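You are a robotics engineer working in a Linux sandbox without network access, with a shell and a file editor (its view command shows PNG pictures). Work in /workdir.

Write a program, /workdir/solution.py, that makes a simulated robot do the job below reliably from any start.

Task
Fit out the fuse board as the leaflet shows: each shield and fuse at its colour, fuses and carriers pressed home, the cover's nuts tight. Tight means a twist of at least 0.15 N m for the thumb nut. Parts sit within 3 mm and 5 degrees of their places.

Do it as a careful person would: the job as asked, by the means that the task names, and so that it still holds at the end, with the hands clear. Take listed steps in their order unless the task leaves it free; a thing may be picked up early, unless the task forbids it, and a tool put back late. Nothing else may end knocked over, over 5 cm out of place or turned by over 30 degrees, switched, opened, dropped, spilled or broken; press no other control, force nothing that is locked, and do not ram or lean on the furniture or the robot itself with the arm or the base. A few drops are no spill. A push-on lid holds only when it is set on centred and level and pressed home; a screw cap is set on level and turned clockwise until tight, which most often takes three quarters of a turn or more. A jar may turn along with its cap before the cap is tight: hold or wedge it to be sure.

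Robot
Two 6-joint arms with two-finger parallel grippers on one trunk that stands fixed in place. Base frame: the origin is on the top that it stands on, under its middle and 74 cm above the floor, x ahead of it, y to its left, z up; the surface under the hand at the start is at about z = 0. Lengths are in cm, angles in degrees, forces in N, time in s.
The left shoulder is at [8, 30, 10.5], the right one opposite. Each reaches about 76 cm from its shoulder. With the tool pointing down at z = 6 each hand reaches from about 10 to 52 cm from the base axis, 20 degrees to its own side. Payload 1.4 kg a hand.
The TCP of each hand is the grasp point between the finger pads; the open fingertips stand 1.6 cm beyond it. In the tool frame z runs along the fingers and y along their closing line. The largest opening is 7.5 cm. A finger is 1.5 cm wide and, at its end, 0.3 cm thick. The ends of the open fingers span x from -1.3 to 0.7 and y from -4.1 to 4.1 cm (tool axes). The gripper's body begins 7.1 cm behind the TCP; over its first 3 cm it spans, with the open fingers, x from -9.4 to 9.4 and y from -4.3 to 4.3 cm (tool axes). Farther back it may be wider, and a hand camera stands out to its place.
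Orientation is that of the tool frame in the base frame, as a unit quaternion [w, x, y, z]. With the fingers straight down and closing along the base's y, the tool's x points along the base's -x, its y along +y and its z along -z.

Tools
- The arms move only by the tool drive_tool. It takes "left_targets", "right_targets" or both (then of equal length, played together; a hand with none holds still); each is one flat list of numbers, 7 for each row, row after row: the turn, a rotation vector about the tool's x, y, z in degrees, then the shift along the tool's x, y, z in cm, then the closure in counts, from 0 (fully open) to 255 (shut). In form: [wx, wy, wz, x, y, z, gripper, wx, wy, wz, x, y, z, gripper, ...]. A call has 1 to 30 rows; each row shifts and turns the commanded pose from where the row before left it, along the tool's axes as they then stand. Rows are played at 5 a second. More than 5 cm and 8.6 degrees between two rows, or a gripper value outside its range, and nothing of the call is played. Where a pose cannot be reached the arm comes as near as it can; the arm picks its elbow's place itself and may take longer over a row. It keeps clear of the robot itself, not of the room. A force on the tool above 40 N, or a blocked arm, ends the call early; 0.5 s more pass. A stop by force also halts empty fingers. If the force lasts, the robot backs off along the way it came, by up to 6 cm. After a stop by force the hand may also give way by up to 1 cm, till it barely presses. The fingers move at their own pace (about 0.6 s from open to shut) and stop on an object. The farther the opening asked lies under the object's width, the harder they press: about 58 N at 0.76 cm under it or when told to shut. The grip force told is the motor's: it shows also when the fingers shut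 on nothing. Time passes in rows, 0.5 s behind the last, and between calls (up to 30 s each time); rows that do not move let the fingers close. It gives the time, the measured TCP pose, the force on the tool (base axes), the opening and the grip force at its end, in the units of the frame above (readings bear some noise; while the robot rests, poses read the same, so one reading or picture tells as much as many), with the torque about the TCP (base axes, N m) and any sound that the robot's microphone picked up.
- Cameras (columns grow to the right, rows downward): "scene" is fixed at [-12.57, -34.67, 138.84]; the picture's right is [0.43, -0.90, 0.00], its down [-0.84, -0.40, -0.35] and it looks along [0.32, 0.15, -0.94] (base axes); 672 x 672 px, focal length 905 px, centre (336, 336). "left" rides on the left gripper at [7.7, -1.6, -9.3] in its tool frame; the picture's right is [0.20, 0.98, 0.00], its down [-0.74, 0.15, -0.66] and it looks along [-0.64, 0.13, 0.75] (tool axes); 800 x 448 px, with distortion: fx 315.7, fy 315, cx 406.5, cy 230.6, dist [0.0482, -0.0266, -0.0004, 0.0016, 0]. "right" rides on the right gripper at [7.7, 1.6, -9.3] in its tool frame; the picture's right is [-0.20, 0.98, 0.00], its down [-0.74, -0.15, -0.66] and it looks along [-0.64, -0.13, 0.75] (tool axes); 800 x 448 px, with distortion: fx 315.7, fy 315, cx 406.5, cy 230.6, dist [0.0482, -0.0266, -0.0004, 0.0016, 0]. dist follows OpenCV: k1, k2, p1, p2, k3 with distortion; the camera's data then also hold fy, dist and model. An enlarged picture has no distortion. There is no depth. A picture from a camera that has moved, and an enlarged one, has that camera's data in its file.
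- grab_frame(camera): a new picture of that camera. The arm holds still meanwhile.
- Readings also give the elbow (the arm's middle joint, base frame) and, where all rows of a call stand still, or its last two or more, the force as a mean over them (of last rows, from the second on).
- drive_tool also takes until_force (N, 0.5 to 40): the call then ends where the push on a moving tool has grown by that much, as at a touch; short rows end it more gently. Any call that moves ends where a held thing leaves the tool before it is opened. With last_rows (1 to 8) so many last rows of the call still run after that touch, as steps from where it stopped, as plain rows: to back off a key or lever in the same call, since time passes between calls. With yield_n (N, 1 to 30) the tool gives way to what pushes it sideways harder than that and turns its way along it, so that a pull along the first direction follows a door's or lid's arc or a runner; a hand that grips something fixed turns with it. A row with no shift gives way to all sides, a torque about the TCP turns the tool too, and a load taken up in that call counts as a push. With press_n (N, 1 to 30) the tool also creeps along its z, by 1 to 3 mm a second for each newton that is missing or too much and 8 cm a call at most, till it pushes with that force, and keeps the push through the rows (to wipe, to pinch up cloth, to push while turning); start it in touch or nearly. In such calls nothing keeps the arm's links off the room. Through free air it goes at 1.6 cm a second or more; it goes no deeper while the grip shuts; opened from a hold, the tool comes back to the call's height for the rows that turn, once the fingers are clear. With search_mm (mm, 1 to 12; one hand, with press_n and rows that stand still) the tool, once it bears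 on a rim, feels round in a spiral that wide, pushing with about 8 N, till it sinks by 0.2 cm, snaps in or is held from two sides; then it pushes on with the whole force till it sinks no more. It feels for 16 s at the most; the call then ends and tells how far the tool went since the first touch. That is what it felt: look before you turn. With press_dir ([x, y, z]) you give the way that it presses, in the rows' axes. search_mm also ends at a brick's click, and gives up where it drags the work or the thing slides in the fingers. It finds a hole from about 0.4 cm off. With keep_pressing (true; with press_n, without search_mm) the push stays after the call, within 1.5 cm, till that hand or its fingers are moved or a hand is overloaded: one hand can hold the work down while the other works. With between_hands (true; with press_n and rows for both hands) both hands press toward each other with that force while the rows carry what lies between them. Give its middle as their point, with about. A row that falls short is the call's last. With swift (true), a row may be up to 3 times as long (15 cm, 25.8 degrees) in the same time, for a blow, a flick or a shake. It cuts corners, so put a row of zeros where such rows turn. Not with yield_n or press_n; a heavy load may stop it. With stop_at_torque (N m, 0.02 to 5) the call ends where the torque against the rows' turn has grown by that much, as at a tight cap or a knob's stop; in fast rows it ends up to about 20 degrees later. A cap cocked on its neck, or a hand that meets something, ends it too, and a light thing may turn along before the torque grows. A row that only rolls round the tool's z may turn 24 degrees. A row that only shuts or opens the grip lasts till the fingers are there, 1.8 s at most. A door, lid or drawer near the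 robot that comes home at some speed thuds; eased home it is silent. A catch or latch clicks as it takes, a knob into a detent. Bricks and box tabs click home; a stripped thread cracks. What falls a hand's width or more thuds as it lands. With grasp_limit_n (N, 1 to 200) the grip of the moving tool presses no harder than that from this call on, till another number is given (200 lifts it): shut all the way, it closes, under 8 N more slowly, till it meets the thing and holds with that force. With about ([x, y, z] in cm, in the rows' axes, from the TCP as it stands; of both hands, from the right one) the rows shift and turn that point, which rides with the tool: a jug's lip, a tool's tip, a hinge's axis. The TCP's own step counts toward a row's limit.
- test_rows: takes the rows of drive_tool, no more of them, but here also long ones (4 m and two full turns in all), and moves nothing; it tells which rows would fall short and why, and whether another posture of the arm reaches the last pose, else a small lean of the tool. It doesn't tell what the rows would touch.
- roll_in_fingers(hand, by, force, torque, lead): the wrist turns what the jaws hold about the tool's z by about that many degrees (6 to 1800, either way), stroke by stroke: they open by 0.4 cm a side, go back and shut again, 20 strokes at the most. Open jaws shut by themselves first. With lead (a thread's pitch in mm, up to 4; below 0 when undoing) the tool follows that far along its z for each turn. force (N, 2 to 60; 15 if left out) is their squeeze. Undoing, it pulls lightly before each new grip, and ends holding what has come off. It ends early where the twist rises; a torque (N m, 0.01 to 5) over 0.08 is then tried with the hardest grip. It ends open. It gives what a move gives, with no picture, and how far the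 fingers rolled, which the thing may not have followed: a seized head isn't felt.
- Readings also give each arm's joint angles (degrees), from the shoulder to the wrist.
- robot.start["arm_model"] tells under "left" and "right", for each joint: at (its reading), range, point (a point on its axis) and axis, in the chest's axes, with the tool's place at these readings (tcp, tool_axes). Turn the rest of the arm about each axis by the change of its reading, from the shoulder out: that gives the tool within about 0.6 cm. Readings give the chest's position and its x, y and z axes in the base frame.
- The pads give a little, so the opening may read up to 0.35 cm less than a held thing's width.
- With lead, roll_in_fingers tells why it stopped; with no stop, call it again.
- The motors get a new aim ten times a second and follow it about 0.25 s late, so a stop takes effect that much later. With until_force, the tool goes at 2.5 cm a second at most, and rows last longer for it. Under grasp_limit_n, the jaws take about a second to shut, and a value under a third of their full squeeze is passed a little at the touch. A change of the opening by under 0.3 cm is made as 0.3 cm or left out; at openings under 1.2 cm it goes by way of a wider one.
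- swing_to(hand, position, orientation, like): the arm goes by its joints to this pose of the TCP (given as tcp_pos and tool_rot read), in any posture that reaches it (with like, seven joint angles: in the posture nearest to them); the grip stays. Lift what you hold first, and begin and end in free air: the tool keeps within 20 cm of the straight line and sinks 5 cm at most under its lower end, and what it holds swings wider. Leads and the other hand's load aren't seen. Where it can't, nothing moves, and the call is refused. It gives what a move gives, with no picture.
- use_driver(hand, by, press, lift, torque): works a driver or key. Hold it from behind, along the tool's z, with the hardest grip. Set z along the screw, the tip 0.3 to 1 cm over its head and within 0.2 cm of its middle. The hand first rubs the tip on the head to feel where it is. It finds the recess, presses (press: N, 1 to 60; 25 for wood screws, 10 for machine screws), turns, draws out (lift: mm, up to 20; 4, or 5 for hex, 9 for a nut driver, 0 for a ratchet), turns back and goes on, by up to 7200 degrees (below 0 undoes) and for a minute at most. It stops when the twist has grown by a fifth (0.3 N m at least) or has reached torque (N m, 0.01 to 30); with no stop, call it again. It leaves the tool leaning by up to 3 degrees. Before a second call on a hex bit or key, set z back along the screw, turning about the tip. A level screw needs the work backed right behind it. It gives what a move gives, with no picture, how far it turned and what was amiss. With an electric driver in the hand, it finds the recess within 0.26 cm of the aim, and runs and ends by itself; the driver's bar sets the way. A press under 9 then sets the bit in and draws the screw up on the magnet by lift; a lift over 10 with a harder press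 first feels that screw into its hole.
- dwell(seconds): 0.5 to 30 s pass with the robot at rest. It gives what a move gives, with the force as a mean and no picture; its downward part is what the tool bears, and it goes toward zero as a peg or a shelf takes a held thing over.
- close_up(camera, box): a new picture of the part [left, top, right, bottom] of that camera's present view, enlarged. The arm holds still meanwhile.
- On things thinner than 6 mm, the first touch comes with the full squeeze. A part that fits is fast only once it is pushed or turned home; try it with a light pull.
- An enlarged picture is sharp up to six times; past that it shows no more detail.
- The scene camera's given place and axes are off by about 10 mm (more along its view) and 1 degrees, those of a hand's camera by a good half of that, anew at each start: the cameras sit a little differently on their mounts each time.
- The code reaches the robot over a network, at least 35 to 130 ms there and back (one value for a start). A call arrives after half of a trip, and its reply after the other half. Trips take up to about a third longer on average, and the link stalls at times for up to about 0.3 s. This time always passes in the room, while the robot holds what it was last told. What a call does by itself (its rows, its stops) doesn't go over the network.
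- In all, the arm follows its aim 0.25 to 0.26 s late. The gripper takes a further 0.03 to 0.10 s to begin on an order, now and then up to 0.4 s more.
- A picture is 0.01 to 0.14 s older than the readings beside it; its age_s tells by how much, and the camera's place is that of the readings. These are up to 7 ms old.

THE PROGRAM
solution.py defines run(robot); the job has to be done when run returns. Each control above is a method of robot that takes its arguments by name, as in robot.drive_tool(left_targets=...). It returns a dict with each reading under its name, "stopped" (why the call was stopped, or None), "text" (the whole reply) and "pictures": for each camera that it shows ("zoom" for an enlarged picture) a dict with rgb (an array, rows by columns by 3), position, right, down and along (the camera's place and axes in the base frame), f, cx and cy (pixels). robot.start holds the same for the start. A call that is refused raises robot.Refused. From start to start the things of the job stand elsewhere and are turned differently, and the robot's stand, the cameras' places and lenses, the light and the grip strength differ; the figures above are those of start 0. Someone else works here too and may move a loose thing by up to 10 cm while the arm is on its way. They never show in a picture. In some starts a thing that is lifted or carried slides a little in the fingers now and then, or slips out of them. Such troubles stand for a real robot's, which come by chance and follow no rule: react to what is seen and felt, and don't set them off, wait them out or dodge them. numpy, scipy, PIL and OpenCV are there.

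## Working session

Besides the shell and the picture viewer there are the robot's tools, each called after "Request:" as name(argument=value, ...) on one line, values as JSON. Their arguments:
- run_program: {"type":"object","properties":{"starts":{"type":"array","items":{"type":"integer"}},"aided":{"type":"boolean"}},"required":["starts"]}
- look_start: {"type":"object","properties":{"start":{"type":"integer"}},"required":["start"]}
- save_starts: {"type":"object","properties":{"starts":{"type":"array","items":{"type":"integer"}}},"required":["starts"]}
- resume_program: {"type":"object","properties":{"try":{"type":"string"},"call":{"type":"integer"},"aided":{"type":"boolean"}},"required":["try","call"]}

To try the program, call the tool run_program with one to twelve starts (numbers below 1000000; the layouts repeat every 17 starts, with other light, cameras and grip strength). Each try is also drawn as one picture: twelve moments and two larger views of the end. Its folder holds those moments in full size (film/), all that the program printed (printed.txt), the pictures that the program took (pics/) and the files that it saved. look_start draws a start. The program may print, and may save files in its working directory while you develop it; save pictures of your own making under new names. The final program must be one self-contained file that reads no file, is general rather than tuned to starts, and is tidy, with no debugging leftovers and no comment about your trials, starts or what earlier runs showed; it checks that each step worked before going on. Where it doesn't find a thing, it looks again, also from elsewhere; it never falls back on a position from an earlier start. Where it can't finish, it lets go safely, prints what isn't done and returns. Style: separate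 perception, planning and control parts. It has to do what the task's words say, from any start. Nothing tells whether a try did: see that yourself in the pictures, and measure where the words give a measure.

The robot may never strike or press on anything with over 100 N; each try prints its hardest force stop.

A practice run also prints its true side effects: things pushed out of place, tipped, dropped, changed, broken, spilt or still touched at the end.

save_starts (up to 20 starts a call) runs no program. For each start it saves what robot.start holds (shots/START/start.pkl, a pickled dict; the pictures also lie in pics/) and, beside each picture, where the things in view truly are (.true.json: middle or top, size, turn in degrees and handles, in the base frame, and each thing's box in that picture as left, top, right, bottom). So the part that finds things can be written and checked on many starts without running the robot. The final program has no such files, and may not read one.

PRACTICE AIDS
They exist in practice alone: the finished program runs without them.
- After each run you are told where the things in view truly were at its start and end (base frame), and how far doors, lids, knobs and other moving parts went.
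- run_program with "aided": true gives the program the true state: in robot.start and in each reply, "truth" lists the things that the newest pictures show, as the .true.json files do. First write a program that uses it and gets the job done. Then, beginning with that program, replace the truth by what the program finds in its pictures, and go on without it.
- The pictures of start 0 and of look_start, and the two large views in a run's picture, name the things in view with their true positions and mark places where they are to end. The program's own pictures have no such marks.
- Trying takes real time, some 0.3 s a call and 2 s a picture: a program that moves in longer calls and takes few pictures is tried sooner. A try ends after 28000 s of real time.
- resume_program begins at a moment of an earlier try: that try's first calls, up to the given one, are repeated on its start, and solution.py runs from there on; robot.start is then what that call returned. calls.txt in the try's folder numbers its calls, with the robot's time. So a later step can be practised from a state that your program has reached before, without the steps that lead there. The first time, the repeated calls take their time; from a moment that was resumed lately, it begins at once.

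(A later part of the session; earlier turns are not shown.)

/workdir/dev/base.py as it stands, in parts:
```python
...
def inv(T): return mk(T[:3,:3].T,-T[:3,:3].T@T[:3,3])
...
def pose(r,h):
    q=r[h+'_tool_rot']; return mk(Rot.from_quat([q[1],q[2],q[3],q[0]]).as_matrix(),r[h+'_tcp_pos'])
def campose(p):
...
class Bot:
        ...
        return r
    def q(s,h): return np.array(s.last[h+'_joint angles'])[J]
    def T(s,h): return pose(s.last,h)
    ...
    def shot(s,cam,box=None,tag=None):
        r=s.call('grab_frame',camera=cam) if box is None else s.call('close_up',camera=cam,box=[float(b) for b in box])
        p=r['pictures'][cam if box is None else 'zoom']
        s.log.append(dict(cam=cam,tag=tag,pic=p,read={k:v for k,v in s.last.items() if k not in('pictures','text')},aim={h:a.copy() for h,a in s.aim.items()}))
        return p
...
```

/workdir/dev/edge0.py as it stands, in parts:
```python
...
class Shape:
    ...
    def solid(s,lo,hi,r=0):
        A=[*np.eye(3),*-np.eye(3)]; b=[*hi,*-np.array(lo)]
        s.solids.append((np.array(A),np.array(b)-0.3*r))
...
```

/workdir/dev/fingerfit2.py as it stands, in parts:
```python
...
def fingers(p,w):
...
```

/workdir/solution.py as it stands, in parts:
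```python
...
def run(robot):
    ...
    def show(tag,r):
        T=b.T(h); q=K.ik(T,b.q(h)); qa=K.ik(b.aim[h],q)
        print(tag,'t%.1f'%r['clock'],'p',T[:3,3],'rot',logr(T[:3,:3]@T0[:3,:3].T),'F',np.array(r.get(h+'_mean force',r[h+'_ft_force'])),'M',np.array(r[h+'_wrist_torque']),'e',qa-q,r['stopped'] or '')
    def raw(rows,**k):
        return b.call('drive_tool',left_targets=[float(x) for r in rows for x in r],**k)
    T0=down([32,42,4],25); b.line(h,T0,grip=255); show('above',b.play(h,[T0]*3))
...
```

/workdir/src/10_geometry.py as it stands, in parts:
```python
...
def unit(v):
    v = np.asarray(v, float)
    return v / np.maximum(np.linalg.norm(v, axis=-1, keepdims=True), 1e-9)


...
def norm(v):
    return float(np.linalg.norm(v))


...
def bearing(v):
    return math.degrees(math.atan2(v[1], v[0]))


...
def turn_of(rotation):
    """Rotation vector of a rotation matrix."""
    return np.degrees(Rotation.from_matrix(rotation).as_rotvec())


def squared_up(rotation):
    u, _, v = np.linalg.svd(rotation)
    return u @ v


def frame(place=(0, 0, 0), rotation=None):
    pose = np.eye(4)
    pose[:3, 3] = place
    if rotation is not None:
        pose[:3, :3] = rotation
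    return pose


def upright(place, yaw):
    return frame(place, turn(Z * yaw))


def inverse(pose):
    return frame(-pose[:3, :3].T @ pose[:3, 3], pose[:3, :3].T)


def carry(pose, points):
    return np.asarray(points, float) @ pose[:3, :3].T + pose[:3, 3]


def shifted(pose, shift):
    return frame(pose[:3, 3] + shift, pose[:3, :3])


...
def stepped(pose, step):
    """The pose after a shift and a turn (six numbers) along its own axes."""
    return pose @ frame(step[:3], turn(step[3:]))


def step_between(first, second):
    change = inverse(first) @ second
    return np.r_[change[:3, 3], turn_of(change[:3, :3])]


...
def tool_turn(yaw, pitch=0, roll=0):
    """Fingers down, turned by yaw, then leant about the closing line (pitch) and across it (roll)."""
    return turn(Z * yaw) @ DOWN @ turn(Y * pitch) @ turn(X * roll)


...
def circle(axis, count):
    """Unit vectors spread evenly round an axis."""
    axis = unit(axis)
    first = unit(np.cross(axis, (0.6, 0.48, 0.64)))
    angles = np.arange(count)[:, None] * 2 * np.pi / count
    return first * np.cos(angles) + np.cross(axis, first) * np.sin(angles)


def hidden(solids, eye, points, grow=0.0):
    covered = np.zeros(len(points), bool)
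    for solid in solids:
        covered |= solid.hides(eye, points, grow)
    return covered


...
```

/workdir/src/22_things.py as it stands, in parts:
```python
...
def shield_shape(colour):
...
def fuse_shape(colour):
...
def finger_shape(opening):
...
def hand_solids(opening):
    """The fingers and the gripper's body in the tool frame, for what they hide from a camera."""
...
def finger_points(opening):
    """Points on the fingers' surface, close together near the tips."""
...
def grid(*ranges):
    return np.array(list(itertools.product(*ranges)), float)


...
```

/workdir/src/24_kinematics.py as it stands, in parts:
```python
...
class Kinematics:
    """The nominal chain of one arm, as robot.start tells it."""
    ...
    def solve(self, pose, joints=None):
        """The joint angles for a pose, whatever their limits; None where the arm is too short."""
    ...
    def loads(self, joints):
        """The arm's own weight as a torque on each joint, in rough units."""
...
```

```bash
cd /workdir; cat > src/30_vision.py <<'E'

# ======================================================================================
# Perception
# ======================================================================================

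Fit = namedtuple("Fit", "pose spread score count")
Edges = namedtuple("Edges", "view points normals targets weights found")


def spread_of(*deviations):
    return np.diag(np.square(np.array(deviations, float)))


def camera_pose(picture):
    return frame(picture["position"], squared_up(np.column_stack([picture[k] for k in ("right", "down", "along")])))


class View:
    """A picture without distortion, with the place of its camera and the bodies that stand in its way."""

    def __init__(self, rgb, focal, centre, pose, blocks=()):
        self.smooth = cv2.GaussianBlur(rgb.astype(np.float32), (0, 0), 0.8)
        self.log = np.log(self.smooth + 8)
        self.size = np.array(rgb.shape[1::-1])
        self.focal, self.centre = focal, np.array(centre) - 0.5
        self.pose, self.blocks = pose, list(blocks)

    @property
    def eye(self):
        return self.pose[:3, 3]

    def local(self, points):
        return (np.asarray(points, float) - self.eye) @ self.pose[:3, :3]

    def pixels(self, points):
        local = self.local(points)
        return self.centre + self.focal * local[..., :2] / np.maximum(local[..., 2:], 1e-3)

    def scale(self, point):
        """Pixels to a cm at a point."""
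        return self.focal / max(self.local(point)[2], 2.0)

    def ground(self, pixel, height):
        """The point at a height that shows at a pixel; far away where the pixel looks above it."""
        ray = self.pose[:3, :3] @ np.r_[(pixel - self.centre) / self.focal, 1]
        return self.eye + ray * (height - self.eye[2]) / min(ray[2], -0.02)

    def shows(self, points, blocks=(), border=3):
        pixels = self.pixels(points)
        shown = ((pixels > border) & (pixels < self.size - 1 - border)).all(1) & (self.local(points)[:, 2] > 2)
        shown[shown] = ~hidden(self.blocks + list(blocks), self.eye, points[shown], 0.03)
        return shown

    def sample(self, image, pixels):
        pixels = pixels.astype(np.float32)
        return cv2.remap(image, pixels[..., 0], pixels[..., 1], cv2.INTER_LINEAR, borderMode=cv2.BORDER_REPLICATE)

    def contour(self, shape, pose, blocks=()):
        """The samples of a shape that show in this picture, in the shape's frame."""
        outline = shape.outline(carry(inverse(pose), self.eye))
        shown = self.shows(carry(pose, outline.points), blocks)
        return Outline(*(column[shown] for column in outline))

    def rates(self, pose, points, normals):
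        """Pixels that points of a thing move along normals with each shift and turn of the thing."""
        local = self.local(carry(pose, points))
        depth = local[:, 2:]
        rate = np.hstack([normals / depth, -dot(normals, local[:, :2])[:, None] / depth ** 2]) * self.focal
        rate = rate @ self.pose[:3, :3].T @ pose[:3, :3]
        return np.hstack([rate, np.radians(np.cross(points, rate))])


def find_edges(view, shape, pose, reach, blocks):
    """Looks across a shape's contour, reach pixels each way, for the edges of the picture."""
    index, points, outward = view.contour(shape, pose, blocks)
    if len(index) == 0:
        return None
    pixels = view.pixels(carry(pose, points))
    tangents = unit(view.pixels(carry(pose, points + 0.01 * shape.along[index])) - pixels)
    normals = tangents[:, ::-1] * (1, -1)
    normals *= np.where(dot(normals, view.pixels(carry(pose, points + 0.01 * outward)) - pixels) < 0, -1, 1)[:, None]
    offsets = np.arange(-reach - 1, reach + 2)
    lines = pixels[:, None] + normals[:, None] * offsets[:, None]
    colours = sum(view.sample(view.smooth, lines + tangents[:, None] * side) for side in (-1.5, 0, 1.5)) / 3
    change, step, offsets = (colours[:, :-2] - colours[:, 2:]) / 2, shape.step[index], offsets[1:-1]
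    strength = np.where(step.any(1)[:, None], dot(change, step[:, None]), np.linalg.norm(change, axis=2))
    middle = strength[:, 1:-1]
    peaks = np.where((middle > strength[:, :-2]) & (middle >= strength[:, 2:]), middle, 0)
    best = np.argmax(np.sqrt(np.maximum(peaks, 0)) * np.exp(-0.5 * (offsets[1:-1] / reach) ** 2), axis=1)
    rows = np.arange(len(index))
    before, peak, after = (strength[rows, best + k] for k in range(3))
    shift = offsets[best + 1] + np.clip(0.5 * (before - after) / np.minimum(before - 2 * peak + after, -1e-6), -1, 1)
    found = peaks[rows, best] > 2.5
    return Edges(view, points, normals, pixels + normals * shift[:, None], shape.weight[index],
                 found * np.clip(peak / 8, 0, 1))


def misses(edges, pose):
    return dot(edges.targets - edges.view.pixels(carry(pose, edges.points)), edges.normals)


def fit(views, shape, guess, spread, reach, blocks=(), start=None):
    """Lays a shape onto the edges in some pictures.

    The guess may be off as the covariance spread says; edges are sought within reach cm of it. The
    score is the share of the contour that an edge bears out.
    """
    pose, prior = guess if start is None else start, np.linalg.inv(spread)
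    scales = [view.scale(pose[:3, 3]) for view in views]
    reaches = [reach]
    while reaches[-1] * max(scales) > 4:
        reaches.append(reaches[-1] * 0.6)
    for reach in reaches + reaches[-1:]:
        spans = [max(3, round(reach * scale)) for scale in scales]
        seen = [(find_edges(view, shape, pose, span, blocks), span) for view, span in zip(views, spans)]
        seen = [(edges, span) for edges, span in seen if edges]
        if not seen:
            return Fit(guess, spread, 0.0, 0)
        for lap in range(4):
            matrix, pull = prior.copy(), -prior @ step_between(guess, pose)
            for edges, span in seen:
                miss, rates = misses(edges, pose), edges.view.rates(pose, edges.points, edges.normals)
                slack = max(0.8, span * 0.5 * 0.6 ** lap)
                weights = edges.weights * edges.found / (1 + (miss / slack) ** 2) ** 2 / slack ** 2
                matrix += rates.T @ (rates * weights[:, None])
                pull += rates.T @ (weights * miss)
            pose = stepped(pose, np.linalg.solve(matrix, pull))
    agreed = total = 0
    for edges, _ in seen:
        close = np.abs(misses(edges, pose)) < max(1.0, 0.03 * edges.view.scale(pose[:3, 3]))
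        agreed += edges.weights @ (close & (edges.found > 0))
        total += edges.weights.sum()
    return Fit(pose, np.linalg.inv(matrix), agreed / total, total)


def scan(view, shape, poses, radius, blocks=(), grain=0.15, normal=Z):
    """Slides a shape from each pose over the plane with the given normal, within radius cm.

    Gives (contrast, pose) for the place where the colours inside and outside its contour differ most
    in the expected way, the best first.
    """
    results = []
    for pose in poses:
        index, points, outward = view.contour(shape, pose, blocks)
        known = shape.step[index].any(1)
        if known.sum() < 8:
            continue
        index, points, outward = index[known], carry(pose, points[known]), outward[known] @ pose[:3, :3].T
        place = pose[:3, 3]
        gap = max(grain, 1.5 / view.scale(place))
        span = np.arange(-math.ceil(radius / gap / 1.2), math.ceil(radius / gap / 1.2) + 1) * gap * 1.2
        shifts = grid(span, span) @ circle(normal, 4)[:2]
        slides = (view.pixels(place + shifts) - view.pixels(place))[:, None]
        inner, outer = (view.sample(view.log, view.pixels(points + outward * side) + slides) for side in (-gap, gap))
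        weights = shape.weight[index]
        contrast = np.tanh(dot(inner - outer, shape.step[index]) / 0.25) @ weights / (weights.sum() + 6)
        best = np.argmax(contrast)
        results.append((contrast[best], shifted(pose, shifts[best])))
    return sorted(results, key=lambda result: -result[0])


def locate(views, shape, poses, radius, spread, blocks=(), tries=2, grain=0.15, normal=Z):
    """Scans the first picture from some poses and fits the shape at the best places."""
    fits = [fit(views, shape, pose, spread, 2 * grain, blocks)
            for _, pose in scan(views[0], shape, poses, radius, blocks, grain, normal)[:tries]]
    return max(fits, key=lambda found: found.score, default=Fit(poses[0], spread, 0.0, 0))

E
cat > src/32_calibration.py <<'E'

def find_mount(shots, nominal):
    """A hand camera's true pose in the tool frame, from (view, opening) pairs that show the fingers."""
    first, opening = shots[0]
    for view, _ in shots:
        view.pose, view.blocks = np.eye(4), []
    tool, spread = inverse(nominal), spread_of(0.7, 0.7, 0.7, 0.6, 0.6, 0.6)
    starts = [shifted(tool, unit(tool[:3, 3]) * depth) for depth in (-1.0, -0.5, 0, 0.5, 1.0)]
    start = locate([first], finger_shape(opening), starts, 1.4, spread, tries=3, grain=0.1, normal=Z).pose
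    scores = []
    for view, opening in shots:
        tool, spread, score, _ = fit([view], finger_shape(opening), tool, spread, 0.12, start=start)
        start = tool
        scores.append(score)
    return inverse(tool), min(scores)


class Calibration:
    """How far the arms' true joint angles lie from their readings, and where the board stands.

    Each joint has an offset, gives way under the arm's weight and trails by its play when it moves.
    A Kalman filter learns these from things that are seen to lie flat and from the board.
    """

    SLOTS = {"left": slice(0, 18), "right": slice(18, 36)}

    def __init__(self):
        mean = [0, 0, 0, 0, 0, 0] + [0, 0.3, 0.5, 1.8, 0, 0] + [0.15, 0.05, 0.05, 0.05, 0.05, 0.05]
        deviation = [1, 1, 1.2, 2.5, 2, 2] + [0, 0.5, 0.7, 1.5, 1.2, 0] + [0.05] * 6
        self.state = np.array(mean * 2 + [0, 0, 0], float)
        self.spread = spread_of(*deviation * 2, 4, 4, 6)
        self.board_known = False

    @property
    def board(self):
        return upright((*self.state[36:38], 0), self.state[38])

    def set_board(self, pose):
        self.state[36:] = *pose[:2, 3], bearing(pose[:3, 0])
        self.board_known = True

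    @staticmethod
    def terms(kin, joints, heading):
        return np.hstack([np.eye(6), np.diag(kin.loads(joints)), -np.diag(heading)])

    def bend(self, side, kin, joints, heading):
        return self.terms(kin, joints, heading) @ self.state[self.SLOTS[side]]

    def learn(self, side, kin, joints, heading, seen, height=None):
        """Takes in a fit of the board or, with a height, of a thing that lies flat at that height."""
        place, rotation = seen.pose[:3, 3], seen.pose[:3, :3]
        rates = np.zeros((6, len(self.state)))
        jacobian = kin.jacobian(joints + self.bend(side, kin, joints, heading), place)[1]
        rates[:, self.SLOTS[side]] = jacobian @ self.terms(kin, joints, heading)
        if height is None:
            rates[[0, 1, 5], [36, 37, 38]] = -1
            error, rows = np.r_[place - self.board[:3, 3], turn_of(rotation @ self.board[:3, :3].T)], slice(6)
        else:
            up = rotation[:, 2] * np.sign(rotation[2, 2])
            error, rows = np.r_[0, 0, place[2] - height, np.degrees(np.cross(Z, up))], slice(2, 5)
        axes = np.kron(np.eye(2), rotation)
        noise = 4 * axes @ seen.spread @ axes.T + spread_of(0.06, 0.06, 0.08, 0.2, 0.2, 0.2)
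        rates, error, noise = rates[rows], error[rows], noise[rows, rows]
        drift = np.zeros(len(self.state))
        drift[self.SLOTS[side]][:6] = 0.03 ** 2
        spread = self.spread + np.diag(drift)
        surprise = np.linalg.inv(rates @ spread @ rates.T + noise)
        if error @ surprise @ error > 60:
            return False
        gain = spread @ rates.T @ surprise
        self.state = self.state - gain @ error
        self.spread = spread - gain @ rates @ spread
        return True

E
cat > src/50_control.py <<'E'

# ======================================================================================
# Control
# ======================================================================================

class Setback(Exception):
    """A step didn't work out."""


class Arm:
    """Moves one arm in true coordinates, making up for its joints' errors, friction and softness."""

    def __init__(self, robot, side, calibration):
        self.robot, self.side, self.calibration = robot, side, calibration
        self.kin = Kinematics(robot.start, side)
        self.lag = {way: np.array([0.2, 0.45, 0.5, 0.45, 0.25, 0.35]) for way in (-1, 1)}
        self.heading = np.zeros(6)
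        self.closure, self.held = 0, []
        self.read(robot.start)
        self.nominal_mount = inverse(self.kin.pose(self.joints)) @ camera_pose(robot.start["pictures"][side])
        self.mount = self.nominal_mount
        self.aim, self.push, self.in_step = self.joints, np.zeros(6), False

    def read(self, reply):
        """Takes the joint angles from a reply, sharpened by the pose that it tells."""
        joints = np.array(reply[self.side + "_joint angles"])[JOINTS]
        pose, jacobian = self.kin.jacobian(joints)
        told = Rotation.from_quat(np.roll(reply[self.side + "_tool_rot"], -1)).as_matrix()
        error = np.r_[reply[self.side + "_tcp_pos"] - pose[:3, 3], turn_of(told @ pose[:3, :3].T)]
        weighted = jacobian.T / np.repeat([0.008, 0.04], 3) ** 2
        self.joints = joints + np.linalg.solve(weighted @ jacobian + np.eye(6) / 0.03 ** 2, weighted @ error)
        self.opening = reply[self.side + "_grip_width"]
        self.force = np.array(reply.get(self.side + "_mean force", reply[self.side + "_ft_force"]))

    def bend(self, joints, heading):
        return self.calibration.bend(self.side, self.kin, joints, heading)

    @property
    def posture(self):
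        return self.joints + self.bend(self.joints, self.heading)

    @property
    def tool(self):
        return self.kin.pose(self.posture)

    def rows(self, start, aims, closure, pace):
        """drive_tool's rows through some joint aims, at most pace cm apart."""
        rows, pose = [], self.kin.pose(start)
        for aim in aims:
            step = step_between(pose, self.kin.pose(aim))
            sweep = np.abs(aim - start).max()
            count = max(1, math.ceil(max(norm(step[:3]) / pace, norm(step[3:]) / 7, sweep / 7) - 1e-6))
            for share in np.arange(1, count + 1) / count:
                following = self.kin.pose(start + (aim - start) * share)
                step = step_between(pose, following)
                rows.append([*step[3:].tolist(), *step[:3].tolist(), closure])
                pose = following
            start = aim
        return rows

    def drive(self, aims, pace=3.5, rest=1, **options):
        """Plays joint aims and then rests for some rows."""
        rows = self.rows(self.aim + self.push, aims, self.closure, pace) + [[0] * 6 + [self.closure]] * rest
        for first in range(0, len(rows), 30):
            targets = [value for row in rows[first:first + 30] for value in row]
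            reply = self.robot.drive_tool(**{self.side + "_targets": targets}, **options)
            self.read(reply)
            if reply["stopped"] or "out of reach" in reply["text"]:
                self.aim, self.push, self.in_step = self.joints, np.zeros(6), False
                raise Setback("the %s arm stopped: %s" % (self.side, reply["stopped"] or "out of reach"))

    def get_in_step(self):
        """Gives the arm an absolute aim where it stands, so that its aim is known again."""
        pose = self.kin.pose(self.joints)
        orientation = np.roll(Rotation.from_matrix(pose[:3, :3]).as_quat(), 1)
        try:
            reply = self.robot.swing_to(hand=self.side, position=pose[:3, 3].tolist(), orientation=orientation.tolist(),
                                        like=np.insert(self.joints, 2, 0).tolist())
        except self.robot.Refused:
            return
        self.aim, self.push, self.in_step = self.joints, np.zeros(6), not reply["stopped"]
        self.read(reply)

    def follow(self, path, pace=3.5, rest=1, **options):
        """Goes through true postures. Each joint that has to move is led by as much as it trails."""
        aims, aim, last, heading = [], self.aim, self.posture, self.heading
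        for posture in path:
            moving = np.abs(posture - last) > 0.035
            heading = np.where(moving, np.sign(posture - last), heading)
            lead = np.where(heading > 0, self.lag[1], -self.lag[-1])
            aim = np.where(moving, posture - self.bend(posture, heading) + lead, aim)
            aim = np.clip(aim, self.kin.limits[:, 0] + 0.3, self.kin.limits[:, 1] - 0.3)
            last = np.where(moving, posture, last)
            aims.append(aim)
        self.heading = heading
        self.drive(aims, pace, rest, **options)
        self.aim, self.push = aim, np.zeros(6)

    def line(self, pose, spacing):
        start, posture, path = self.tool, self.posture, []
        step = step_between(start, pose)
        count = max(1, math.ceil(max(norm(step[:3]) / spacing, norm(step[3:]) / 6)))
        for share in np.arange(1, count + 1) / count:
            posture = self.kin.solve(stepped(start, step * share), posture)
            if posture is None:
                raise Setback("the %s arm can't reach along a line" % self.side)
            path.append(posture)
        return path

    def glide(self, pose, pace=1.0, rest=1):
        """Goes straight to a pose, pace cm in a row."""
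        self.follow(self.line(pose, pace), max(3 * pace, 1.5), rest)

    def learn_lag(self, before):
        """Notes how far the joints that were last led in free air came to rest behind their aims."""
        for joint in np.flatnonzero(np.abs(self.aim - before) > 1e-6):
            way = int(self.heading[joint])
            trail = np.clip(way * (self.aim[joint] - self.joints[joint]), 0, 1.3)
            self.lag[way][joint] += 0.7 * (trail - self.lag[way][joint])

    def settle(self, pose, tolerance=0.03, tries=5):
        """Creeps onto a nearby pose in free air."""
        for _ in range(tries):
            miss = step_between(self.tool, pose)
            if norm(miss[:3]) < tolerance and norm(miss[3:]) < 15 * tolerance:
                return
            before = self.aim
            self.glide(pose)
            self.learn_lag(before)

    def press(self, force, steps=3, rest=2):
        """Leans on what the tool touches with a force (base axes), by bending the joints' springs."""
        jacobian = self.kin.jacobian(self.joints)[1][:3]
        push = np.degrees(jacobian.T @ force / 100) / STIFFNESS
        self.drive([self.aim + self.push + (push - self.push) * (k + 1) / steps for k in range(steps)], 3.5, rest)
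        self.push = push

    def open_to(self, width):
        self.closure = float(np.clip(255 * (1 - width / WIDEST), 0, 255))
        self.drive([], rest=2)

    def shut(self, squeeze):
        self.closure = 255
        self.drive([], rest=3, grasp_limit_n=squeeze)

    def blocks(self):
        tool = self.tool
        return [solid.at(tool) for solid in hand_solids(round(self.opening, 2)) + self.held]

    def look(self, zoom=1.0, at=None):
        """A view from the hand's camera, enlarged round a point."""
        lens = self.robot.start["pictures"][self.side]
        size, centre = np.array(lens["rgb"].shape[1::-1]), np.array([lens["cx"], lens["cy"]])
        if at is not None:
            ray = carry(inverse(self.tool @ self.mount), at)
            centre = centre + lens["f"] * ray[:2] / max(ray[2], 1)
        half = size / 2 / zoom
        centre = np.clip(centre, half, size - half)
        picture = self.robot.close_up(camera=self.side, box=np.r_[centre - half, centre + half].tolist())["pictures"]["zoom"]
        view = View(picture["rgb"], picture["f"], (picture["cx"], picture["cy"]), camera_pose(picture))
        view.told = view.pose
        self.update(view)
        return view

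    def update(self, *views):
        """Puts views that were taken at the present posture where the calibration now has them."""
        for view in views:
            view.pose, view.blocks = self.tool @ self.mount, self.blocks()

    def learn(self, views, seen, height=None):
        learnt = self.calibration.learn(self.side, self.kin, self.joints, self.heading, seen, height)
        self.update(*views)
        return learnt

E
cat > build.py <<'E'
import glob,sys
parts=sorted(glob.glob('/workdir/src/*.py'))
text='\n'.join(open(p).read().rstrip('\n')+'\n' for p in parts)
open('/workdir/dev/sol.py','w').write(text)
if len(sys.argv)>1:
    if sys.argv[1]=='final': open('/workdir/solution.py','w').write(text)
    else: open('/workdir/solution.py','w').write("import sys; sys.path.insert(0,'/workdir/dev')\n"+open(f'/workdir/dev/{sys.argv[1]}.py').read())
E
cat > dev/e_survey.py <<'E'
from sol import *
import pickle,time
np.set_printoptions(precision=2,suppress=True,linewidth=200)
def polar(arm,r,az,z,yaw=0,pitch=0):
    return frame(arm.kin.foot+[r*math.cos(math.radians(az)),r*math.sin(math.radians(az)),z],tool_turn(az+yaw,pitch))
def run(robot):
    cal=Calibration(); arms=[Arm(robot,s,cal) for s in('left','right')]; log=dict(scene=[],hand=[],fing=[],start=robot.start)
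    def go(a,*T,**k): a.follow([a.kin.solve(t) for t in T],**k)
    def tiles():
        out=[]
        for i in range(3):
            for j in range(3):
                out.append(robot.close_up(camera='scene',box=[224*i,224*j,224*i+224,224*j+224])['pictures']['zoom'])
        log['scene'].append((out,[a.joints for a in arms]))
    for a,s in zip(arms,(1,-1)):
        a.get_in_step(); az=bearing(a.tool[:3,3]-a.kin.foot)
        go(a,polar(a,26,az,16,0,-5),polar(a,24,80*s,16,0,-5),rest=2)
        shots=[]
        for w,z in((7.5,1),(4.5,1.6),(2,2.5)):
            a.open_to(w); v=a.look(z,carry(a.tool,(0,0,-1))); shots.append((v,round(a.opening,2)))
            log['fing'].append((a.side,v.smooth.astype(np.uint8),v.focal,v.centre,a.opening,inverse(a.kin.pose(a.joints))@v.told))
        a.mount,sc=find_mount(shots,a.nominal_mount); print(a.side,round(sc,2),step_between(a.nominal_mount,a.mount)); a.open_to(7.5)
    tiles()
    for a,s in zip(arms,(1,-1)):
        for az,yaw in((50,0),(15,0),(-20,0),(-50,0),(-30,-70),(30,-70)):
            go(a,polar(a,25,az*s,16,yaw*s,-3),rest=1)
            p=robot.close_up(camera=a.side,box=[0,0,800,448])['pictures']['zoom']; log['hand'].append((a.side,p,a.joints,a.heading,a.tool,a.mount))
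        go(a,polar(a,22,5*s,16,0,-5))
    tiles()
    pickle.dump(log,open('log.pkl','wb'))
E
python3 build.py e_survey; cd dev; python3 -c "
from sol import *
for f in (board_shape,cover_shape,nut_shape,rest_shape,leaflet_shape,carrier_shape): print(len(f().points),end=' ')
print(len(fuse_shape('red').points),len(shield_shape('red').points),len(hand_solids(3.)),len(finger_points(3.)),len(finger_shape(3.).points))"
```

```text
992 400 84 176 100 184 144 232 7 300 164
```

Request:
run_program(starts=[9])

```text
start 9: the program ran to its end; ended at 54 s after 62 calls; force stops 0; side effects: none; picture: runs/010_start9/film.png
truly, at the start (base frame, cm): white fuse shield middle [46.6, 39.5, 0.5], turned 18.0 degrees; blue fuse shield middle [42.3, 30.9, 0.5], turned -71.0 degrees; red fuse shield middle [43.1, 48.4, 0.5], turned -178.0 degrees; green fuse shield middle [38.2, 41.5, 0.5], turned -6.0 degrees; fuse cover middle [38.0, -18.5, 2.6], turned 117.0 degrees; white cartridge fuse middle [23.7, 45.4, 0.3], turned 135.0 degrees; blue cartridge fuse middle [20.1, 23.1, 0.5], turned -171.0 degrees; red cartridge fuse middle [13.7, 45.5, 0.6], turned -56.0 degrees; green cartridge fuse middle [31.4, 34.8, 0.8], turned -130.0 degrees; fuse carrier middle [24.5, -14.5, 1.6], turned -6.0 degrees; fuse carrier middle [26.5, -22.7, 1.6], turned 174.0 degrees; fuse carrier middle [7.9, -15.5, 1.6], turned 83.0 degrees; fuse carrier middle [30.1, -43.4, 1.6], turned 36.0 degrees; thumb nut middle [28.2, 49.6, 0.7], turned -150.0 degrees; thumb nut middle [14.1, 35.3, 0.7], turned -70.0 degrees; fuse rest middle [26.0, 35.0, 1.2], turned -90.0 degrees
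truly, at the end (base frame, cm): white fuse shield middle [46.6, 39.5, 0.5], turned 18.0 degrees; blue fuse shield middle [42.3, 30.9, 0.5], turned -71.0 degrees; red fuse shield middle [43.1, 48.4, 0.5], turned -178.0 degrees; green fuse shield middle [38.2, 41.5, 0.5], turned -6.0 degrees; fuse cover middle [38.0, -18.5, 2.6], turned 117.0 degrees; white cartridge fuse middle [23.7, 45.4, 0.3], turned 135.0 degrees; blue cartridge fuse middle [20.1, 23.1, 0.5], turned -171.0 degrees; red cartridge fuse middle [13.7, 45.5, 0.6], turned -56.0 degrees; green cartridge fuse middle [31.4, 34.8, 0.8], turned -130.0 degrees; fuse carrier middle [24.5, -14.5, 1.6], turned -6.0 degrees; fuse carrier middle [26.5, -22.7, 1.6], turned 174.0 degrees; fuse carrier middle [7.9, -15.5, 1.6], turned 83.0 degrees; fuse carrier middle [30.1, -43.4, 1.6], turned 36.0 degrees; thumb nut middle [28.2, 49.6, 0.7], turned -150.0 degrees; thumb nut middle [14.1, 35.3, 0.7], turned -70.0 degrees; fuse rest middle [26.0, 35.0, 1.2], turned -90.0 degrees
left 0.94 [-0.13 -0.02 -0.24  0.28  0.08 -0.25]
right 0.89 [-0.21 -0.71  0.58 -0.12 -0.21  0.43]
```

Request:
run_program(starts=[17,18,19,20,21,22,23,24])

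```text
start 17: the program ran to its end; ended at 54 s after 62 calls; force stops 0; side effects: none; picture: runs/011_start17/film.png
truly, at the start (base frame, cm): white fuse shield middle [58.0, 8.9, 0.5], turned -147.0 degrees; blue fuse shield middle [41.4, 16.0, 0.5], turned 178.0 degrees; red fuse shield middle [39.6, 28.8, 0.5], turned -10.0 degrees; green fuse shield middle [46.2, 7.9, 0.5], turned -134.0 degrees; fuse cover middle [37.6, -43.1, 2.6], turned -67.0 degrees; white cartridge fuse middle [36.3, 10.3, 0.3], turned -61.0 degrees; blue cartridge fuse middle [23.4, 13.6, 0.5], turned 46.0 degrees; red cartridge fuse middle [13.7, 6.6, 1.9], turned -72.0 degrees; green cartridge fuse middle [15.9, -0.3, 2.1], turned -72.0 degrees; fuse carrier middle [16.3, -21.5, 1.6], turned -162.0 degrees; fuse carrier middle [22.5, -35.8, 1.6], turned -54.0 degrees; fuse carrier middle [21.8, -42.5, 1.6], turned 97.0 degrees; fuse carrier middle [20.1, -49.6, 1.6], turned -111.0 degrees; thumb nut middle [18.5, 25.1, 0.7], turned 136.0 degrees; thumb nut middle [11.6, 23.8, 0.7], turned -113.0 degrees; fuse board leaflet middle [61.1, -21.4, 13.3], turned -80.0 degrees
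truly, at the end (base frame, cm): white fuse shield middle [58.0, 8.9, 0.5], turned -147.0 degrees; blue fuse shield middle [41.4, 16.0, 0.5], turned 178.0 degrees; red fuse shield middle [39.6, 28.8, 0.5], turned -10.0 degrees; green fuse shield middle [46.2, 7.9, 0.5], turned -134.0 degrees; fuse cover middle [37.6, -43.1, 2.6], turned -67.0 degrees; white cartridge fuse middle [36.3, 10.3, 0.3], turned -61.0 degrees; blue cartridge fuse middle [23.4, 13.6, 0.5], turned 46.0 degrees; red cartridge fuse middle [13.7, 6.6, 1.9], turned -72.0 degrees; green cartridge fuse middle [15.9, -0.3, 2.1], turned -72.0 degrees; fuse carrier middle [16.3, -21.5, 1.6], turned -162.0 degrees; fuse carrier middle [22.5, -35.8, 1.6], turned -54.0 degrees; fuse carrier middle [21.8, -42.5, 1.6], turned 97.0 degrees; fuse carrier middle [20.1, -49.6, 1.6], turned -111.0 degrees; thumb nut middle [18.5, 25.1, 0.7], turned 136.0 degrees; thumb nut middle [11.6, 23.8, 0.7], turned -113.0 degrees; fuse board leaflet middle [61.1, -21.4, 13.3], turned -80.0 degrees
left 0.9 [ 0.17  0.1  -1.75  0.19 -0.31  0.17]
right 0.92 [-0.05 -0.3   1.27 -0.22 -0.36  0.34]

start 18: the program ran to its end; ended at 53 s after 62 calls; force stops 0; side effects: none; picture: runs/011_start18/film.png
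truly, at the start (base frame, cm): white fuse shield middle [42.6, 10.2, 0.5], turned -86.0 degrees; blue fuse shield middle [34.9, -2.0, 0.5], turned 43.0 degrees; red fuse shield middle [50.5, 12.5, 0.5], turned -61.0 degrees; green fuse shield middle [33.3, 6.9, 0.5], turned -78.0 degrees; fuse cover middle [46.2, -58.4, 2.6], turned 81.0 degrees; white cartridge fuse middle [41.5, 3.0, 0.3], turned -107.0 degrees; blue cartridge fuse middle [13.8, -1.8, 0.5], turned 152.0 degrees; red cartridge fuse middle [34.3, 15.0, 0.6], turned -24.0 degrees; green cartridge fuse middle [17.9, 7.2, 0.8], turned 84.0 degrees; fuse carrier middle [19.4, -34.0, 1.6], turned -138.0 degrees; fuse carrier middle [29.5, -49.5, 1.6], turned -128.0 degrees; fuse carrier middle [14.8, -59.7, 1.6], turned -39.0 degrees; thumb nut middle [42.1, 26.5, 0.7], turned 63.0 degrees; thumb nut middle [10.6, 14.1, 0.7], turned 119.0 degrees; fuse board leaflet middle [62.6, -23.6, 13.3], turned -80.0 degrees; fuse rest middle [26.0, 5.0, 1.2], turned -90.0 degrees
truly, at the end (base frame, cm): white fuse shield middle [42.6, 10.2, 0.5], turned -86.0 degrees; blue fuse shield middle [34.9, -2.0, 0.5], turned 43.0 degrees; red fuse shield middle [50.5, 12.5, 0.5], turned -61.0 degrees; green fuse shield middle [33.3, 6.9, 0.5], turned -78.0 degrees; fuse cover middle [46.2, -58.4, 2.6], turned 81.0 degrees; white cartridge fuse middle [41.5, 3.0, 0.3], turned -107.0 degrees; blue cartridge fuse middle [13.8, -1.8, 0.5], turned 152.0 degrees; red cartridge fuse middle [34.3, 15.0, 0.6], turned -24.0 degrees; green cartridge fuse middle [17.9, 7.2, 0.8], turned 84.0 degrees; fuse carrier middle [19.4, -34.0, 1.6], turned -138.0 degrees; fuse carrier middle [22.1, -51.1, 1.6], turned 168.0 degrees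; fuse carrier middle [29.5, -49.5, 1.6], turned -128.0 degrees; fuse carrier middle [14.8, -59.7, 1.6], turned -39.0 degrees; thumb nut middle [42.1, 26.5, 0.7], turned 63.0 degrees; thumb nut middle [10.6, 14.1, 0.7], turned 119.0 degrees; fuse rest middle [26.0, 5.0, 1.2], turned -90.0 degrees
left 0.93 [ 0.29 -0.33 -0.67  0.04 -0.15  0.37]
right 0.94 [ 0.28 -0.71  0.1   0.15  0.8  -0.87]

start 19: the program ran to its end; ended at 55 s after 62 calls; force stops 0; side effects: none; picture: runs/011_start19/film.png
truly, at the start (base frame, cm): white fuse shield middle [52.4, 21.8, 0.5], turned 101.0 degrees; blue fuse shield middle [41.4, 23.4, 0.5], turned -24.0 degrees; red fuse shield middle [27.5, 34.1, 0.5], turned 4.0 degrees; green fuse shield middle [32.7, 23.5, 0.5], turned -65.0 degrees; fuse cover middle [36.5, -30.5, 2.6], turned -90.0 degrees; white cartridge fuse middle [34.0, 32.5, 0.3], turned 20.0 degrees; blue cartridge fuse middle [27.2, 18.0, 0.5], turned 36.0 degrees; red cartridge fuse middle [18.0, 26.2, 0.6], turned -151.0 degrees; green cartridge fuse middle [11.9, 21.0, 0.8], turned -175.0 degrees; fuse carrier middle [11.9, -7.1, 1.6], turned -96.0 degrees; fuse carrier middle [24.7, -33.1, 1.6], turned 160.0 degrees; fuse carrier middle [29.9, -36.3, 1.6], turned 7.0 degrees; fuse carrier middle [16.4, -23.6, 1.6], turned -152.0 degrees; thumb nut middle [29.2, 44.9, 0.7], turned -65.0 degrees; thumb nut middle [11.5, 38.9, 0.7], turned -26.0 degrees; fuse rest middle [22.9, 22.2, 1.2], turned -86.0 degrees
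truly, at the end (base frame, cm): white fuse shield middle [52.4, 21.8, 0.5], turned 101.0 degrees; blue fuse shield middle [41.4, 23.4, 0.5], turned -24.0 degrees; red fuse shield middle [27.5, 34.1, 0.5], turned 4.0 degrees; green fuse shield middle [32.7, 23.5, 0.5], turned -65.0 degrees; fuse cover middle [36.5, -30.5, 2.6], turned -90.0 degrees; white cartridge fuse middle [34.0, 32.5, 0.3], turned 20.0 degrees; blue cartridge fuse middle [27.2, 18.0, 0.5], turned 36.0 degrees; red cartridge fuse middle [18.0, 26.2, 0.6], turned -151.0 degrees; green cartridge fuse middle [11.9, 21.0, 0.8], turned -175.0 degrees; fuse carrier middle [11.9, -7.1, 1.6], turned -96.0 degrees; fuse carrier middle [24.7, -33.1, 1.6], turned 160.0 degrees; fuse carrier middle [29.9, -36.3, 1.6], turned 7.0 degrees; fuse carrier middle [16.4, -23.6, 1.6], turned -152.0 degrees; thumb nut middle [29.2, 44.9, 0.7], turned -65.0 degrees; fuse rest middle [22.9, 22.2, 1.2], turned -86.0 degrees; fuse board leaflet middle [54.1, -8.5, 13.3], turned -84.0 degrees
left 0.91 [-0.37 -0.47  0.7   0.32  0.01 -0.62]
right 0.85 [-0.02 -0.23  0.64 -0.15 -0.21  0.18]

start 20: the program ran to its end; ended at 58 s after 62 calls; force stops 0; side effects: none; picture: runs/011_start20/film.png
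truly, at the start (base frame, cm): white fuse shield middle [36.1, 4.4, 0.5], turned -103.0 degrees; blue fuse shield middle [46.7, -24.5, 0.5], turned -31.0 degrees; red fuse shield middle [54.0, 5.6, 0.5], turned -73.0 degrees; green fuse shield middle [40.1, -3.1, 0.5], turned -84.0 degrees; fuse cover middle [50.6, -55.1, 2.6], turned 85.0 degrees; white cartridge fuse middle [42.5, -9.6, 0.3], turned -49.0 degrees; blue cartridge fuse middle [38.7, -13.5, 0.5], turned -50.0 degrees; red cartridge fuse middle [19.8, -1.7, 1.9], turned -122.0 degrees; green cartridge fuse middle [34.8, -9.3, 0.8], turned 110.0 degrees; fuse carrier middle [15.2, -43.6, 1.6], turned -43.0 degrees; fuse carrier middle [7.2, -48.7, 1.6], turned -27.0 degrees; fuse carrier middle [11.3, -62.0, 1.6], turned 99.0 degrees; fuse carrier middle [29.6, -59.8, 1.6], turned -138.0 degrees; thumb nut middle [26.9, 15.0, 0.7], turned -173.0 degrees; thumb nut middle [31.3, 11.9, 0.7], turned -40.0 degrees; fuse board leaflet middle [62.0, -21.9, 13.3], turned -88.0 degrees
truly, at the end (base frame, cm): white fuse shield middle [36.1, 4.4, 0.5], turned -103.0 degrees; blue fuse shield middle [46.7, -24.5, 0.5], turned -31.0 degrees; red fuse shield middle [54.0, 5.6, 0.5], turned -73.0 degrees; green fuse shield middle [40.1, -3.1, 0.5], turned -84.0 degrees; fuse cover middle [50.6, -55.1, 2.6], turned 85.0 degrees; white cartridge fuse middle [42.5, -9.6, 0.3], turned -49.0 degrees; blue cartridge fuse middle [38.7, -13.5, 0.5], turned -50.0 degrees; red cartridge fuse middle [19.8, -1.7, 1.9], turned -122.0 degrees; green cartridge fuse middle [34.8, -9.3, 0.8], turned 110.0 degrees; fuse carrier middle [15.2, -43.6, 1.6], turned -43.0 degrees; fuse carrier middle [7.2, -48.7, 1.6], turned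 -27.0 degrees; fuse carrier middle [11.3, -62.0, 1.6], turned 99.0 degrees; fuse carrier middle [29.6, -59.8, 1.6], turned -138.0 degrees; thumb nut middle [26.9, 15.0, 0.7], turned -173.0 degrees; thumb nut middle [31.3, 11.9, 0.7], turned -40.0 degrees; fuse rest middle [16.9, -6.2, 1.2], turned -122.0 degrees
left 0.93 [-0.11 -0.5  -0.01 -0.35  0.42 -0.04]
right 0.88 [ 0.54 -0.59  1.03  0.24 -0.06  0.23]

start 21: the program ran to its end; ended at 53 s after 62 calls; force stops 0; side effects: none; picture: runs/011_start21/film.png
truly, at the start (base frame, cm): white fuse shield middle [37.0, 20.0, 0.5], turned -86.0 degrees; blue fuse shield middle [46.9, 3.4, 0.5], turned 11.0 degrees; red fuse shield middle [28.9, 30.9, 0.5], turned 111.0 degrees; green fuse shield middle [45.8, 18.0, 0.5], turned 103.0 degrees; fuse cover middle [47.8, -39.5, 2.6], turned -6.0 degrees; white cartridge fuse middle [39.0, 8.6, 0.3], turned -123.0 degrees; blue cartridge fuse middle [20.9, 2.3, 0.5], turned 51.0 degrees; red cartridge fuse middle [46.0, 24.5, 0.6], turned 113.0 degrees; green cartridge fuse middle [31.8, 13.0, 0.8], turned 140.0 degrees; fuse carrier middle [38.8, -31.3, 1.6], turned -80.0 degrees; fuse carrier middle [16.1, -31.2, 1.6], turned -117.0 degrees; fuse carrier middle [28.1, -36.3, 1.6], turned 92.0 degrees; fuse carrier middle [36.2, -51.1, 1.6], turned -69.0 degrees; thumb nut middle [36.0, 37.7, 0.7], turned -173.0 degrees; thumb nut middle [14.9, 28.1, 0.7], turned 17.0 degrees; fuse rest middle [26.0, 15.0, 1.2], turned -90.0 degrees
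truly, at the end (base frame, cm): white fuse shield middle [37.0, 20.0, 0.5], turned -86.0 degrees; blue fuse shield middle [46.9, 3.4, 0.5], turned 11.0 degrees; red fuse shield middle [28.9, 30.9, 0.5], turned 111.0 degrees; green fuse shield middle [45.8, 18.0, 0.5], turned 103.0 degrees; fuse cover middle [47.8, -39.5, 2.6], turned -6.0 degrees; white cartridge fuse middle [39.0, 8.6, 0.3], turned -123.0 degrees; blue cartridge fuse middle [20.9, 2.3, 0.5], turned 51.0 degrees; red cartridge fuse middle [46.0, 24.5, 0.6], turned 113.0 degrees; green cartridge fuse middle [31.8, 13.0, 0.8], turned 140.0 degrees; fuse carrier middle [38.8, -31.3, 1.6], turned -80.0 degrees; fuse carrier middle [16.1, -31.2, 1.6], turned -117.0 degrees; fuse carrier middle [28.1, -36.3, 1.6], turned 92.0 degrees; fuse carrier middle [36.2, -51.1, 1.6], turned -69.0 degrees; thumb nut middle [36.0, 37.7, 0.7], turned -173.0 degrees; thumb nut middle [14.9, 28.1, 0.7], turned 17.0 degrees; fuse rest middle [26.0, 15.0, 1.2], turned -90.0 degrees
left 0.91 [ 0.2  -0.13 -0.22 -0.28 -0.72  0.06]
right 0.94 [ 0.06 -0.6   0.25 -0.31  0.11  0.23]

start 22: the program ran to its end; ended at 54 s after 62 calls; force stops 0; side effects: none; picture: runs/011_start22/film.png
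truly, at the start (base frame, cm): white fuse shield middle [41.7, 1.1, 0.5], turned -74.0 degrees; blue fuse shield middle [44.9, -11.3, 0.5], turned -84.0 degrees; red fuse shield middle [40.5, 7.7, 0.5], turned -161.0 degrees; green fuse shield middle [36.5, -6.8, 0.5], turned 15.0 degrees; fuse cover middle [36.8, -59.2, 2.6], turned -117.0 degrees; white cartridge fuse middle [26.2, 1.7, 1.3], turned -75.0 degrees; blue cartridge fuse middle [37.4, -12.3, 0.5], turned 134.0 degrees; red cartridge fuse middle [9.5, -10.0, 0.6], turned 16.0 degrees; green cartridge fuse middle [26.0, -6.8, 2.1], turned -90.0 degrees; fuse carrier middle [19.5, -49.5, 1.6], turned -14.0 degrees; fuse carrier middle [12.9, -45.8, 1.6], turned -53.0 degrees; fuse carrier middle [13.1, -61.3, 1.6], turned 148.0 degrees; fuse carrier middle [33.0, -75.3, 1.6], turned -174.0 degrees; thumb nut middle [23.8, 14.2, 0.7], turned -111.0 degrees; thumb nut middle [16.2, 8.0, 0.7], turned -128.0 degrees; fuse board leaflet middle [57.1, -36.5, 13.3], turned -89.0 degrees
truly, at the end (base frame, cm): white fuse shield middle [41.7, 1.1, 0.5], turned -74.0 degrees; blue fuse shield middle [44.9, -11.3, 0.5], turned -84.0 degrees; red fuse shield middle [40.5, 7.7, 0.5], turned -161.0 degrees; green fuse shield middle [36.5, -6.8, 0.5], turned 15.0 degrees; fuse cover middle [36.8, -59.2, 2.6], turned -117.0 degrees; white cartridge fuse middle [26.2, 1.7, 1.3], turned -75.0 degrees; blue cartridge fuse middle [37.4, -12.3, 0.5], turned 134.0 degrees; red cartridge fuse middle [9.5, -10.0, 0.6], turned 16.0 degrees; green cartridge fuse middle [26.0, -6.8, 2.1], turned -90.0 degrees; fuse carrier middle [19.5, -49.5, 1.6], turned -14.0 degrees; fuse carrier middle [12.9, -45.8, 1.6], turned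 -53.0 degrees; fuse carrier middle [13.1, -61.3, 1.6], turned 148.0 degrees; fuse carrier middle [33.0, -75.3, 1.6], turned -174.0 degrees; thumb nut middle [23.8, 14.2, 0.7], turned -111.0 degrees; thumb nut middle [16.2, 8.0, 0.7], turned -128.0 degrees; fuse board leaflet middle [57.1, -36.5, 13.3], turned -89.0 degrees
left 0.92 [ 0.31 -0.35 -0.67  0.51  0.97 -0.19]
right 0.95 [-0.02 -0.19 -1.32  0.28  0.22  0.29]

start 23: the program ran to its end; ended at 57 s after 62 calls; force stops 0; side effects: none; picture: runs/011_start23/film.png
truly, at the start (base frame, cm): white fuse shield middle [50.1, 15.2, 0.5], turned -68.0 degrees; blue fuse shield middle [44.6, 1.8, 0.5], turned -57.0 degrees; red fuse shield middle [48.4, 21.8, 0.5], turned -75.0 degrees; green fuse shield middle [37.2, 11.3, 0.5], turned -101.0 degrees; fuse cover middle [36.7, -43.3, 2.6], turned 91.0 degrees; white cartridge fuse middle [14.0, -1.4, 0.3], turned -25.0 degrees; blue cartridge fuse middle [21.0, -4.9, 0.5], turned -61.0 degrees; red cartridge fuse middle [31.1, 14.2, 0.6], turned 95.0 degrees; green cartridge fuse middle [30.2, 9.7, 1.4], turned -96.0 degrees; fuse carrier middle [19.4, -11.3, 1.6], turned 149.0 degrees; fuse carrier middle [20.9, -35.2, 1.6], turned 37.0 degrees; fuse carrier middle [12.7, -48.5, 1.6], turned 27.0 degrees; thumb nut middle [29.7, 27.1, 0.7], turned 83.0 degrees; fuse rest middle [26.0, 15.0, 1.2], turned -90.0 degrees; fuse board leaflet middle [59.5, -16.8, 13.3], turned -90.0 degrees
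truly, at the end (base frame, cm): white fuse shield middle [50.1, 15.2, 0.5], turned -68.0 degrees; blue fuse shield middle [44.6, 1.8, 0.5], turned -57.0 degrees; red fuse shield middle [48.4, 21.8, 0.5], turned -75.0 degrees; green fuse shield middle [37.2, 11.3, 0.5], turned -101.0 degrees; fuse cover middle [36.7, -43.3, 2.6], turned 91.0 degrees; white cartridge fuse middle [14.0, -1.4, 0.3], turned -25.0 degrees; blue cartridge fuse middle [21.0, -4.9, 0.5], turned -61.0 degrees; red cartridge fuse middle [31.1, 14.2, 0.6], turned 95.0 degrees; green cartridge fuse middle [30.2, 9.7, 1.4], turned -96.0 degrees; fuse carrier middle [19.4, -11.3, 1.6], turned 149.0 degrees; fuse carrier middle [20.9, -35.2, 1.6], turned 37.0 degrees; fuse carrier middle [27.4, -43.0, 1.6], turned -35.0 degrees; thumb nut middle [29.7, 27.1, 0.7], turned 83.0 degrees; thumb nut middle [17.2, 30.2, 0.7], turned -15.0 degrees; fuse rest middle [26.0, 15.0, 1.2], turned -90.0 degrees; fuse board leaflet middle [59.5, -16.8, 13.3], turned -90.0 degrees
left 0.93 [-0.95  0.28 -0.65 -0.16 -0.09 -0.42]
right 0.88 [ 0.05 -0.03  0.5  -0.07 -0.78  1.15]

start 24: the program ran to its end; ended at 57 s after 62 calls; force stops 0; side effects: none; picture: runs/011_start24/film.png
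truly, at the start (base frame, cm): white fuse shield middle [29.6, -10.3, 0.5], turned -88.0 degrees; blue fuse shield middle [35.6, -12.9, 0.5], turned -174.0 degrees; red fuse shield middle [50.3, 4.7, 0.5], turned -128.0 degrees; green fuse shield middle [39.2, -5.3, 0.5], turned -109.0 degrees; fuse cover middle [35.5, -61.5, 2.6], turned -102.0 degrees; white cartridge fuse middle [6.7, -8.3, 0.3], turned 19.0 degrees; blue cartridge fuse middle [17.7, -12.8, 0.5], turned 22.0 degrees; red cartridge fuse middle [20.0, 7.4, 0.6], turned 9.0 degrees; green cartridge fuse middle [17.3, -8.3, 0.8], turned 16.0 degrees; fuse carrier middle [12.4, -46.0, 1.6], turned 5.0 degrees; fuse carrier middle [4.2, -53.3, 1.6], turned 67.0 degrees; fuse carrier middle [16.5, -53.2, 1.6], turned -53.0 degrees; fuse carrier middle [17.9, -61.5, 1.6], turned 36.0 degrees; thumb nut middle [24.5, -2.8, 0.7], turned 148.0 degrees; thumb nut middle [27.6, 2.8, 0.7], turned -81.0 degrees; fuse board leaflet middle [58.7, -28.0, 13.3], turned -106.0 degrees
truly, at the end (base frame, cm): white fuse shield middle [29.6, -10.3, 0.5], turned -88.0 degrees; blue fuse shield middle [35.6, -12.9, 0.5], turned -174.0 degrees; red fuse shield middle [50.3, 4.7, 0.5], turned -128.0 degrees; green fuse shield middle [39.2, -5.3, 0.5], turned -109.0 degrees; fuse cover middle [35.5, -61.5, 2.6], turned -102.0 degrees; white cartridge fuse middle [6.7, -8.3, 0.3], turned 19.0 degrees; blue cartridge fuse middle [17.7, -12.8, 0.5], turned 22.0 degrees; red cartridge fuse middle [20.0, 7.4, 0.6], turned 9.0 degrees; green cartridge fuse middle [17.3, -8.3, 0.8], turned 16.0 degrees; fuse carrier middle [12.4, -46.0, 1.6], turned 5.0 degrees; fuse carrier middle [4.2, -53.3, 1.6], turned 67.0 degrees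; fuse carrier middle [16.5, -53.2, 1.6], turned -53.0 degrees; fuse carrier middle [17.9, -61.5, 1.6], turned 36.0 degrees; thumb nut middle [24.5, -2.8, 0.7], turned 148.0 degrees; thumb nut middle [27.6, 2.8, 0.7], turned -81.0 degrees; fuse rest middle [13.7, -11.8, 1.2], turned -74.0 degrees
left 0.88 [ 0.22 -0.   -0.28 -0.34 -0.31  0.03]
right 0.95 [-0.16 -0.44  0.9   0.8   0.06  0.55]
```

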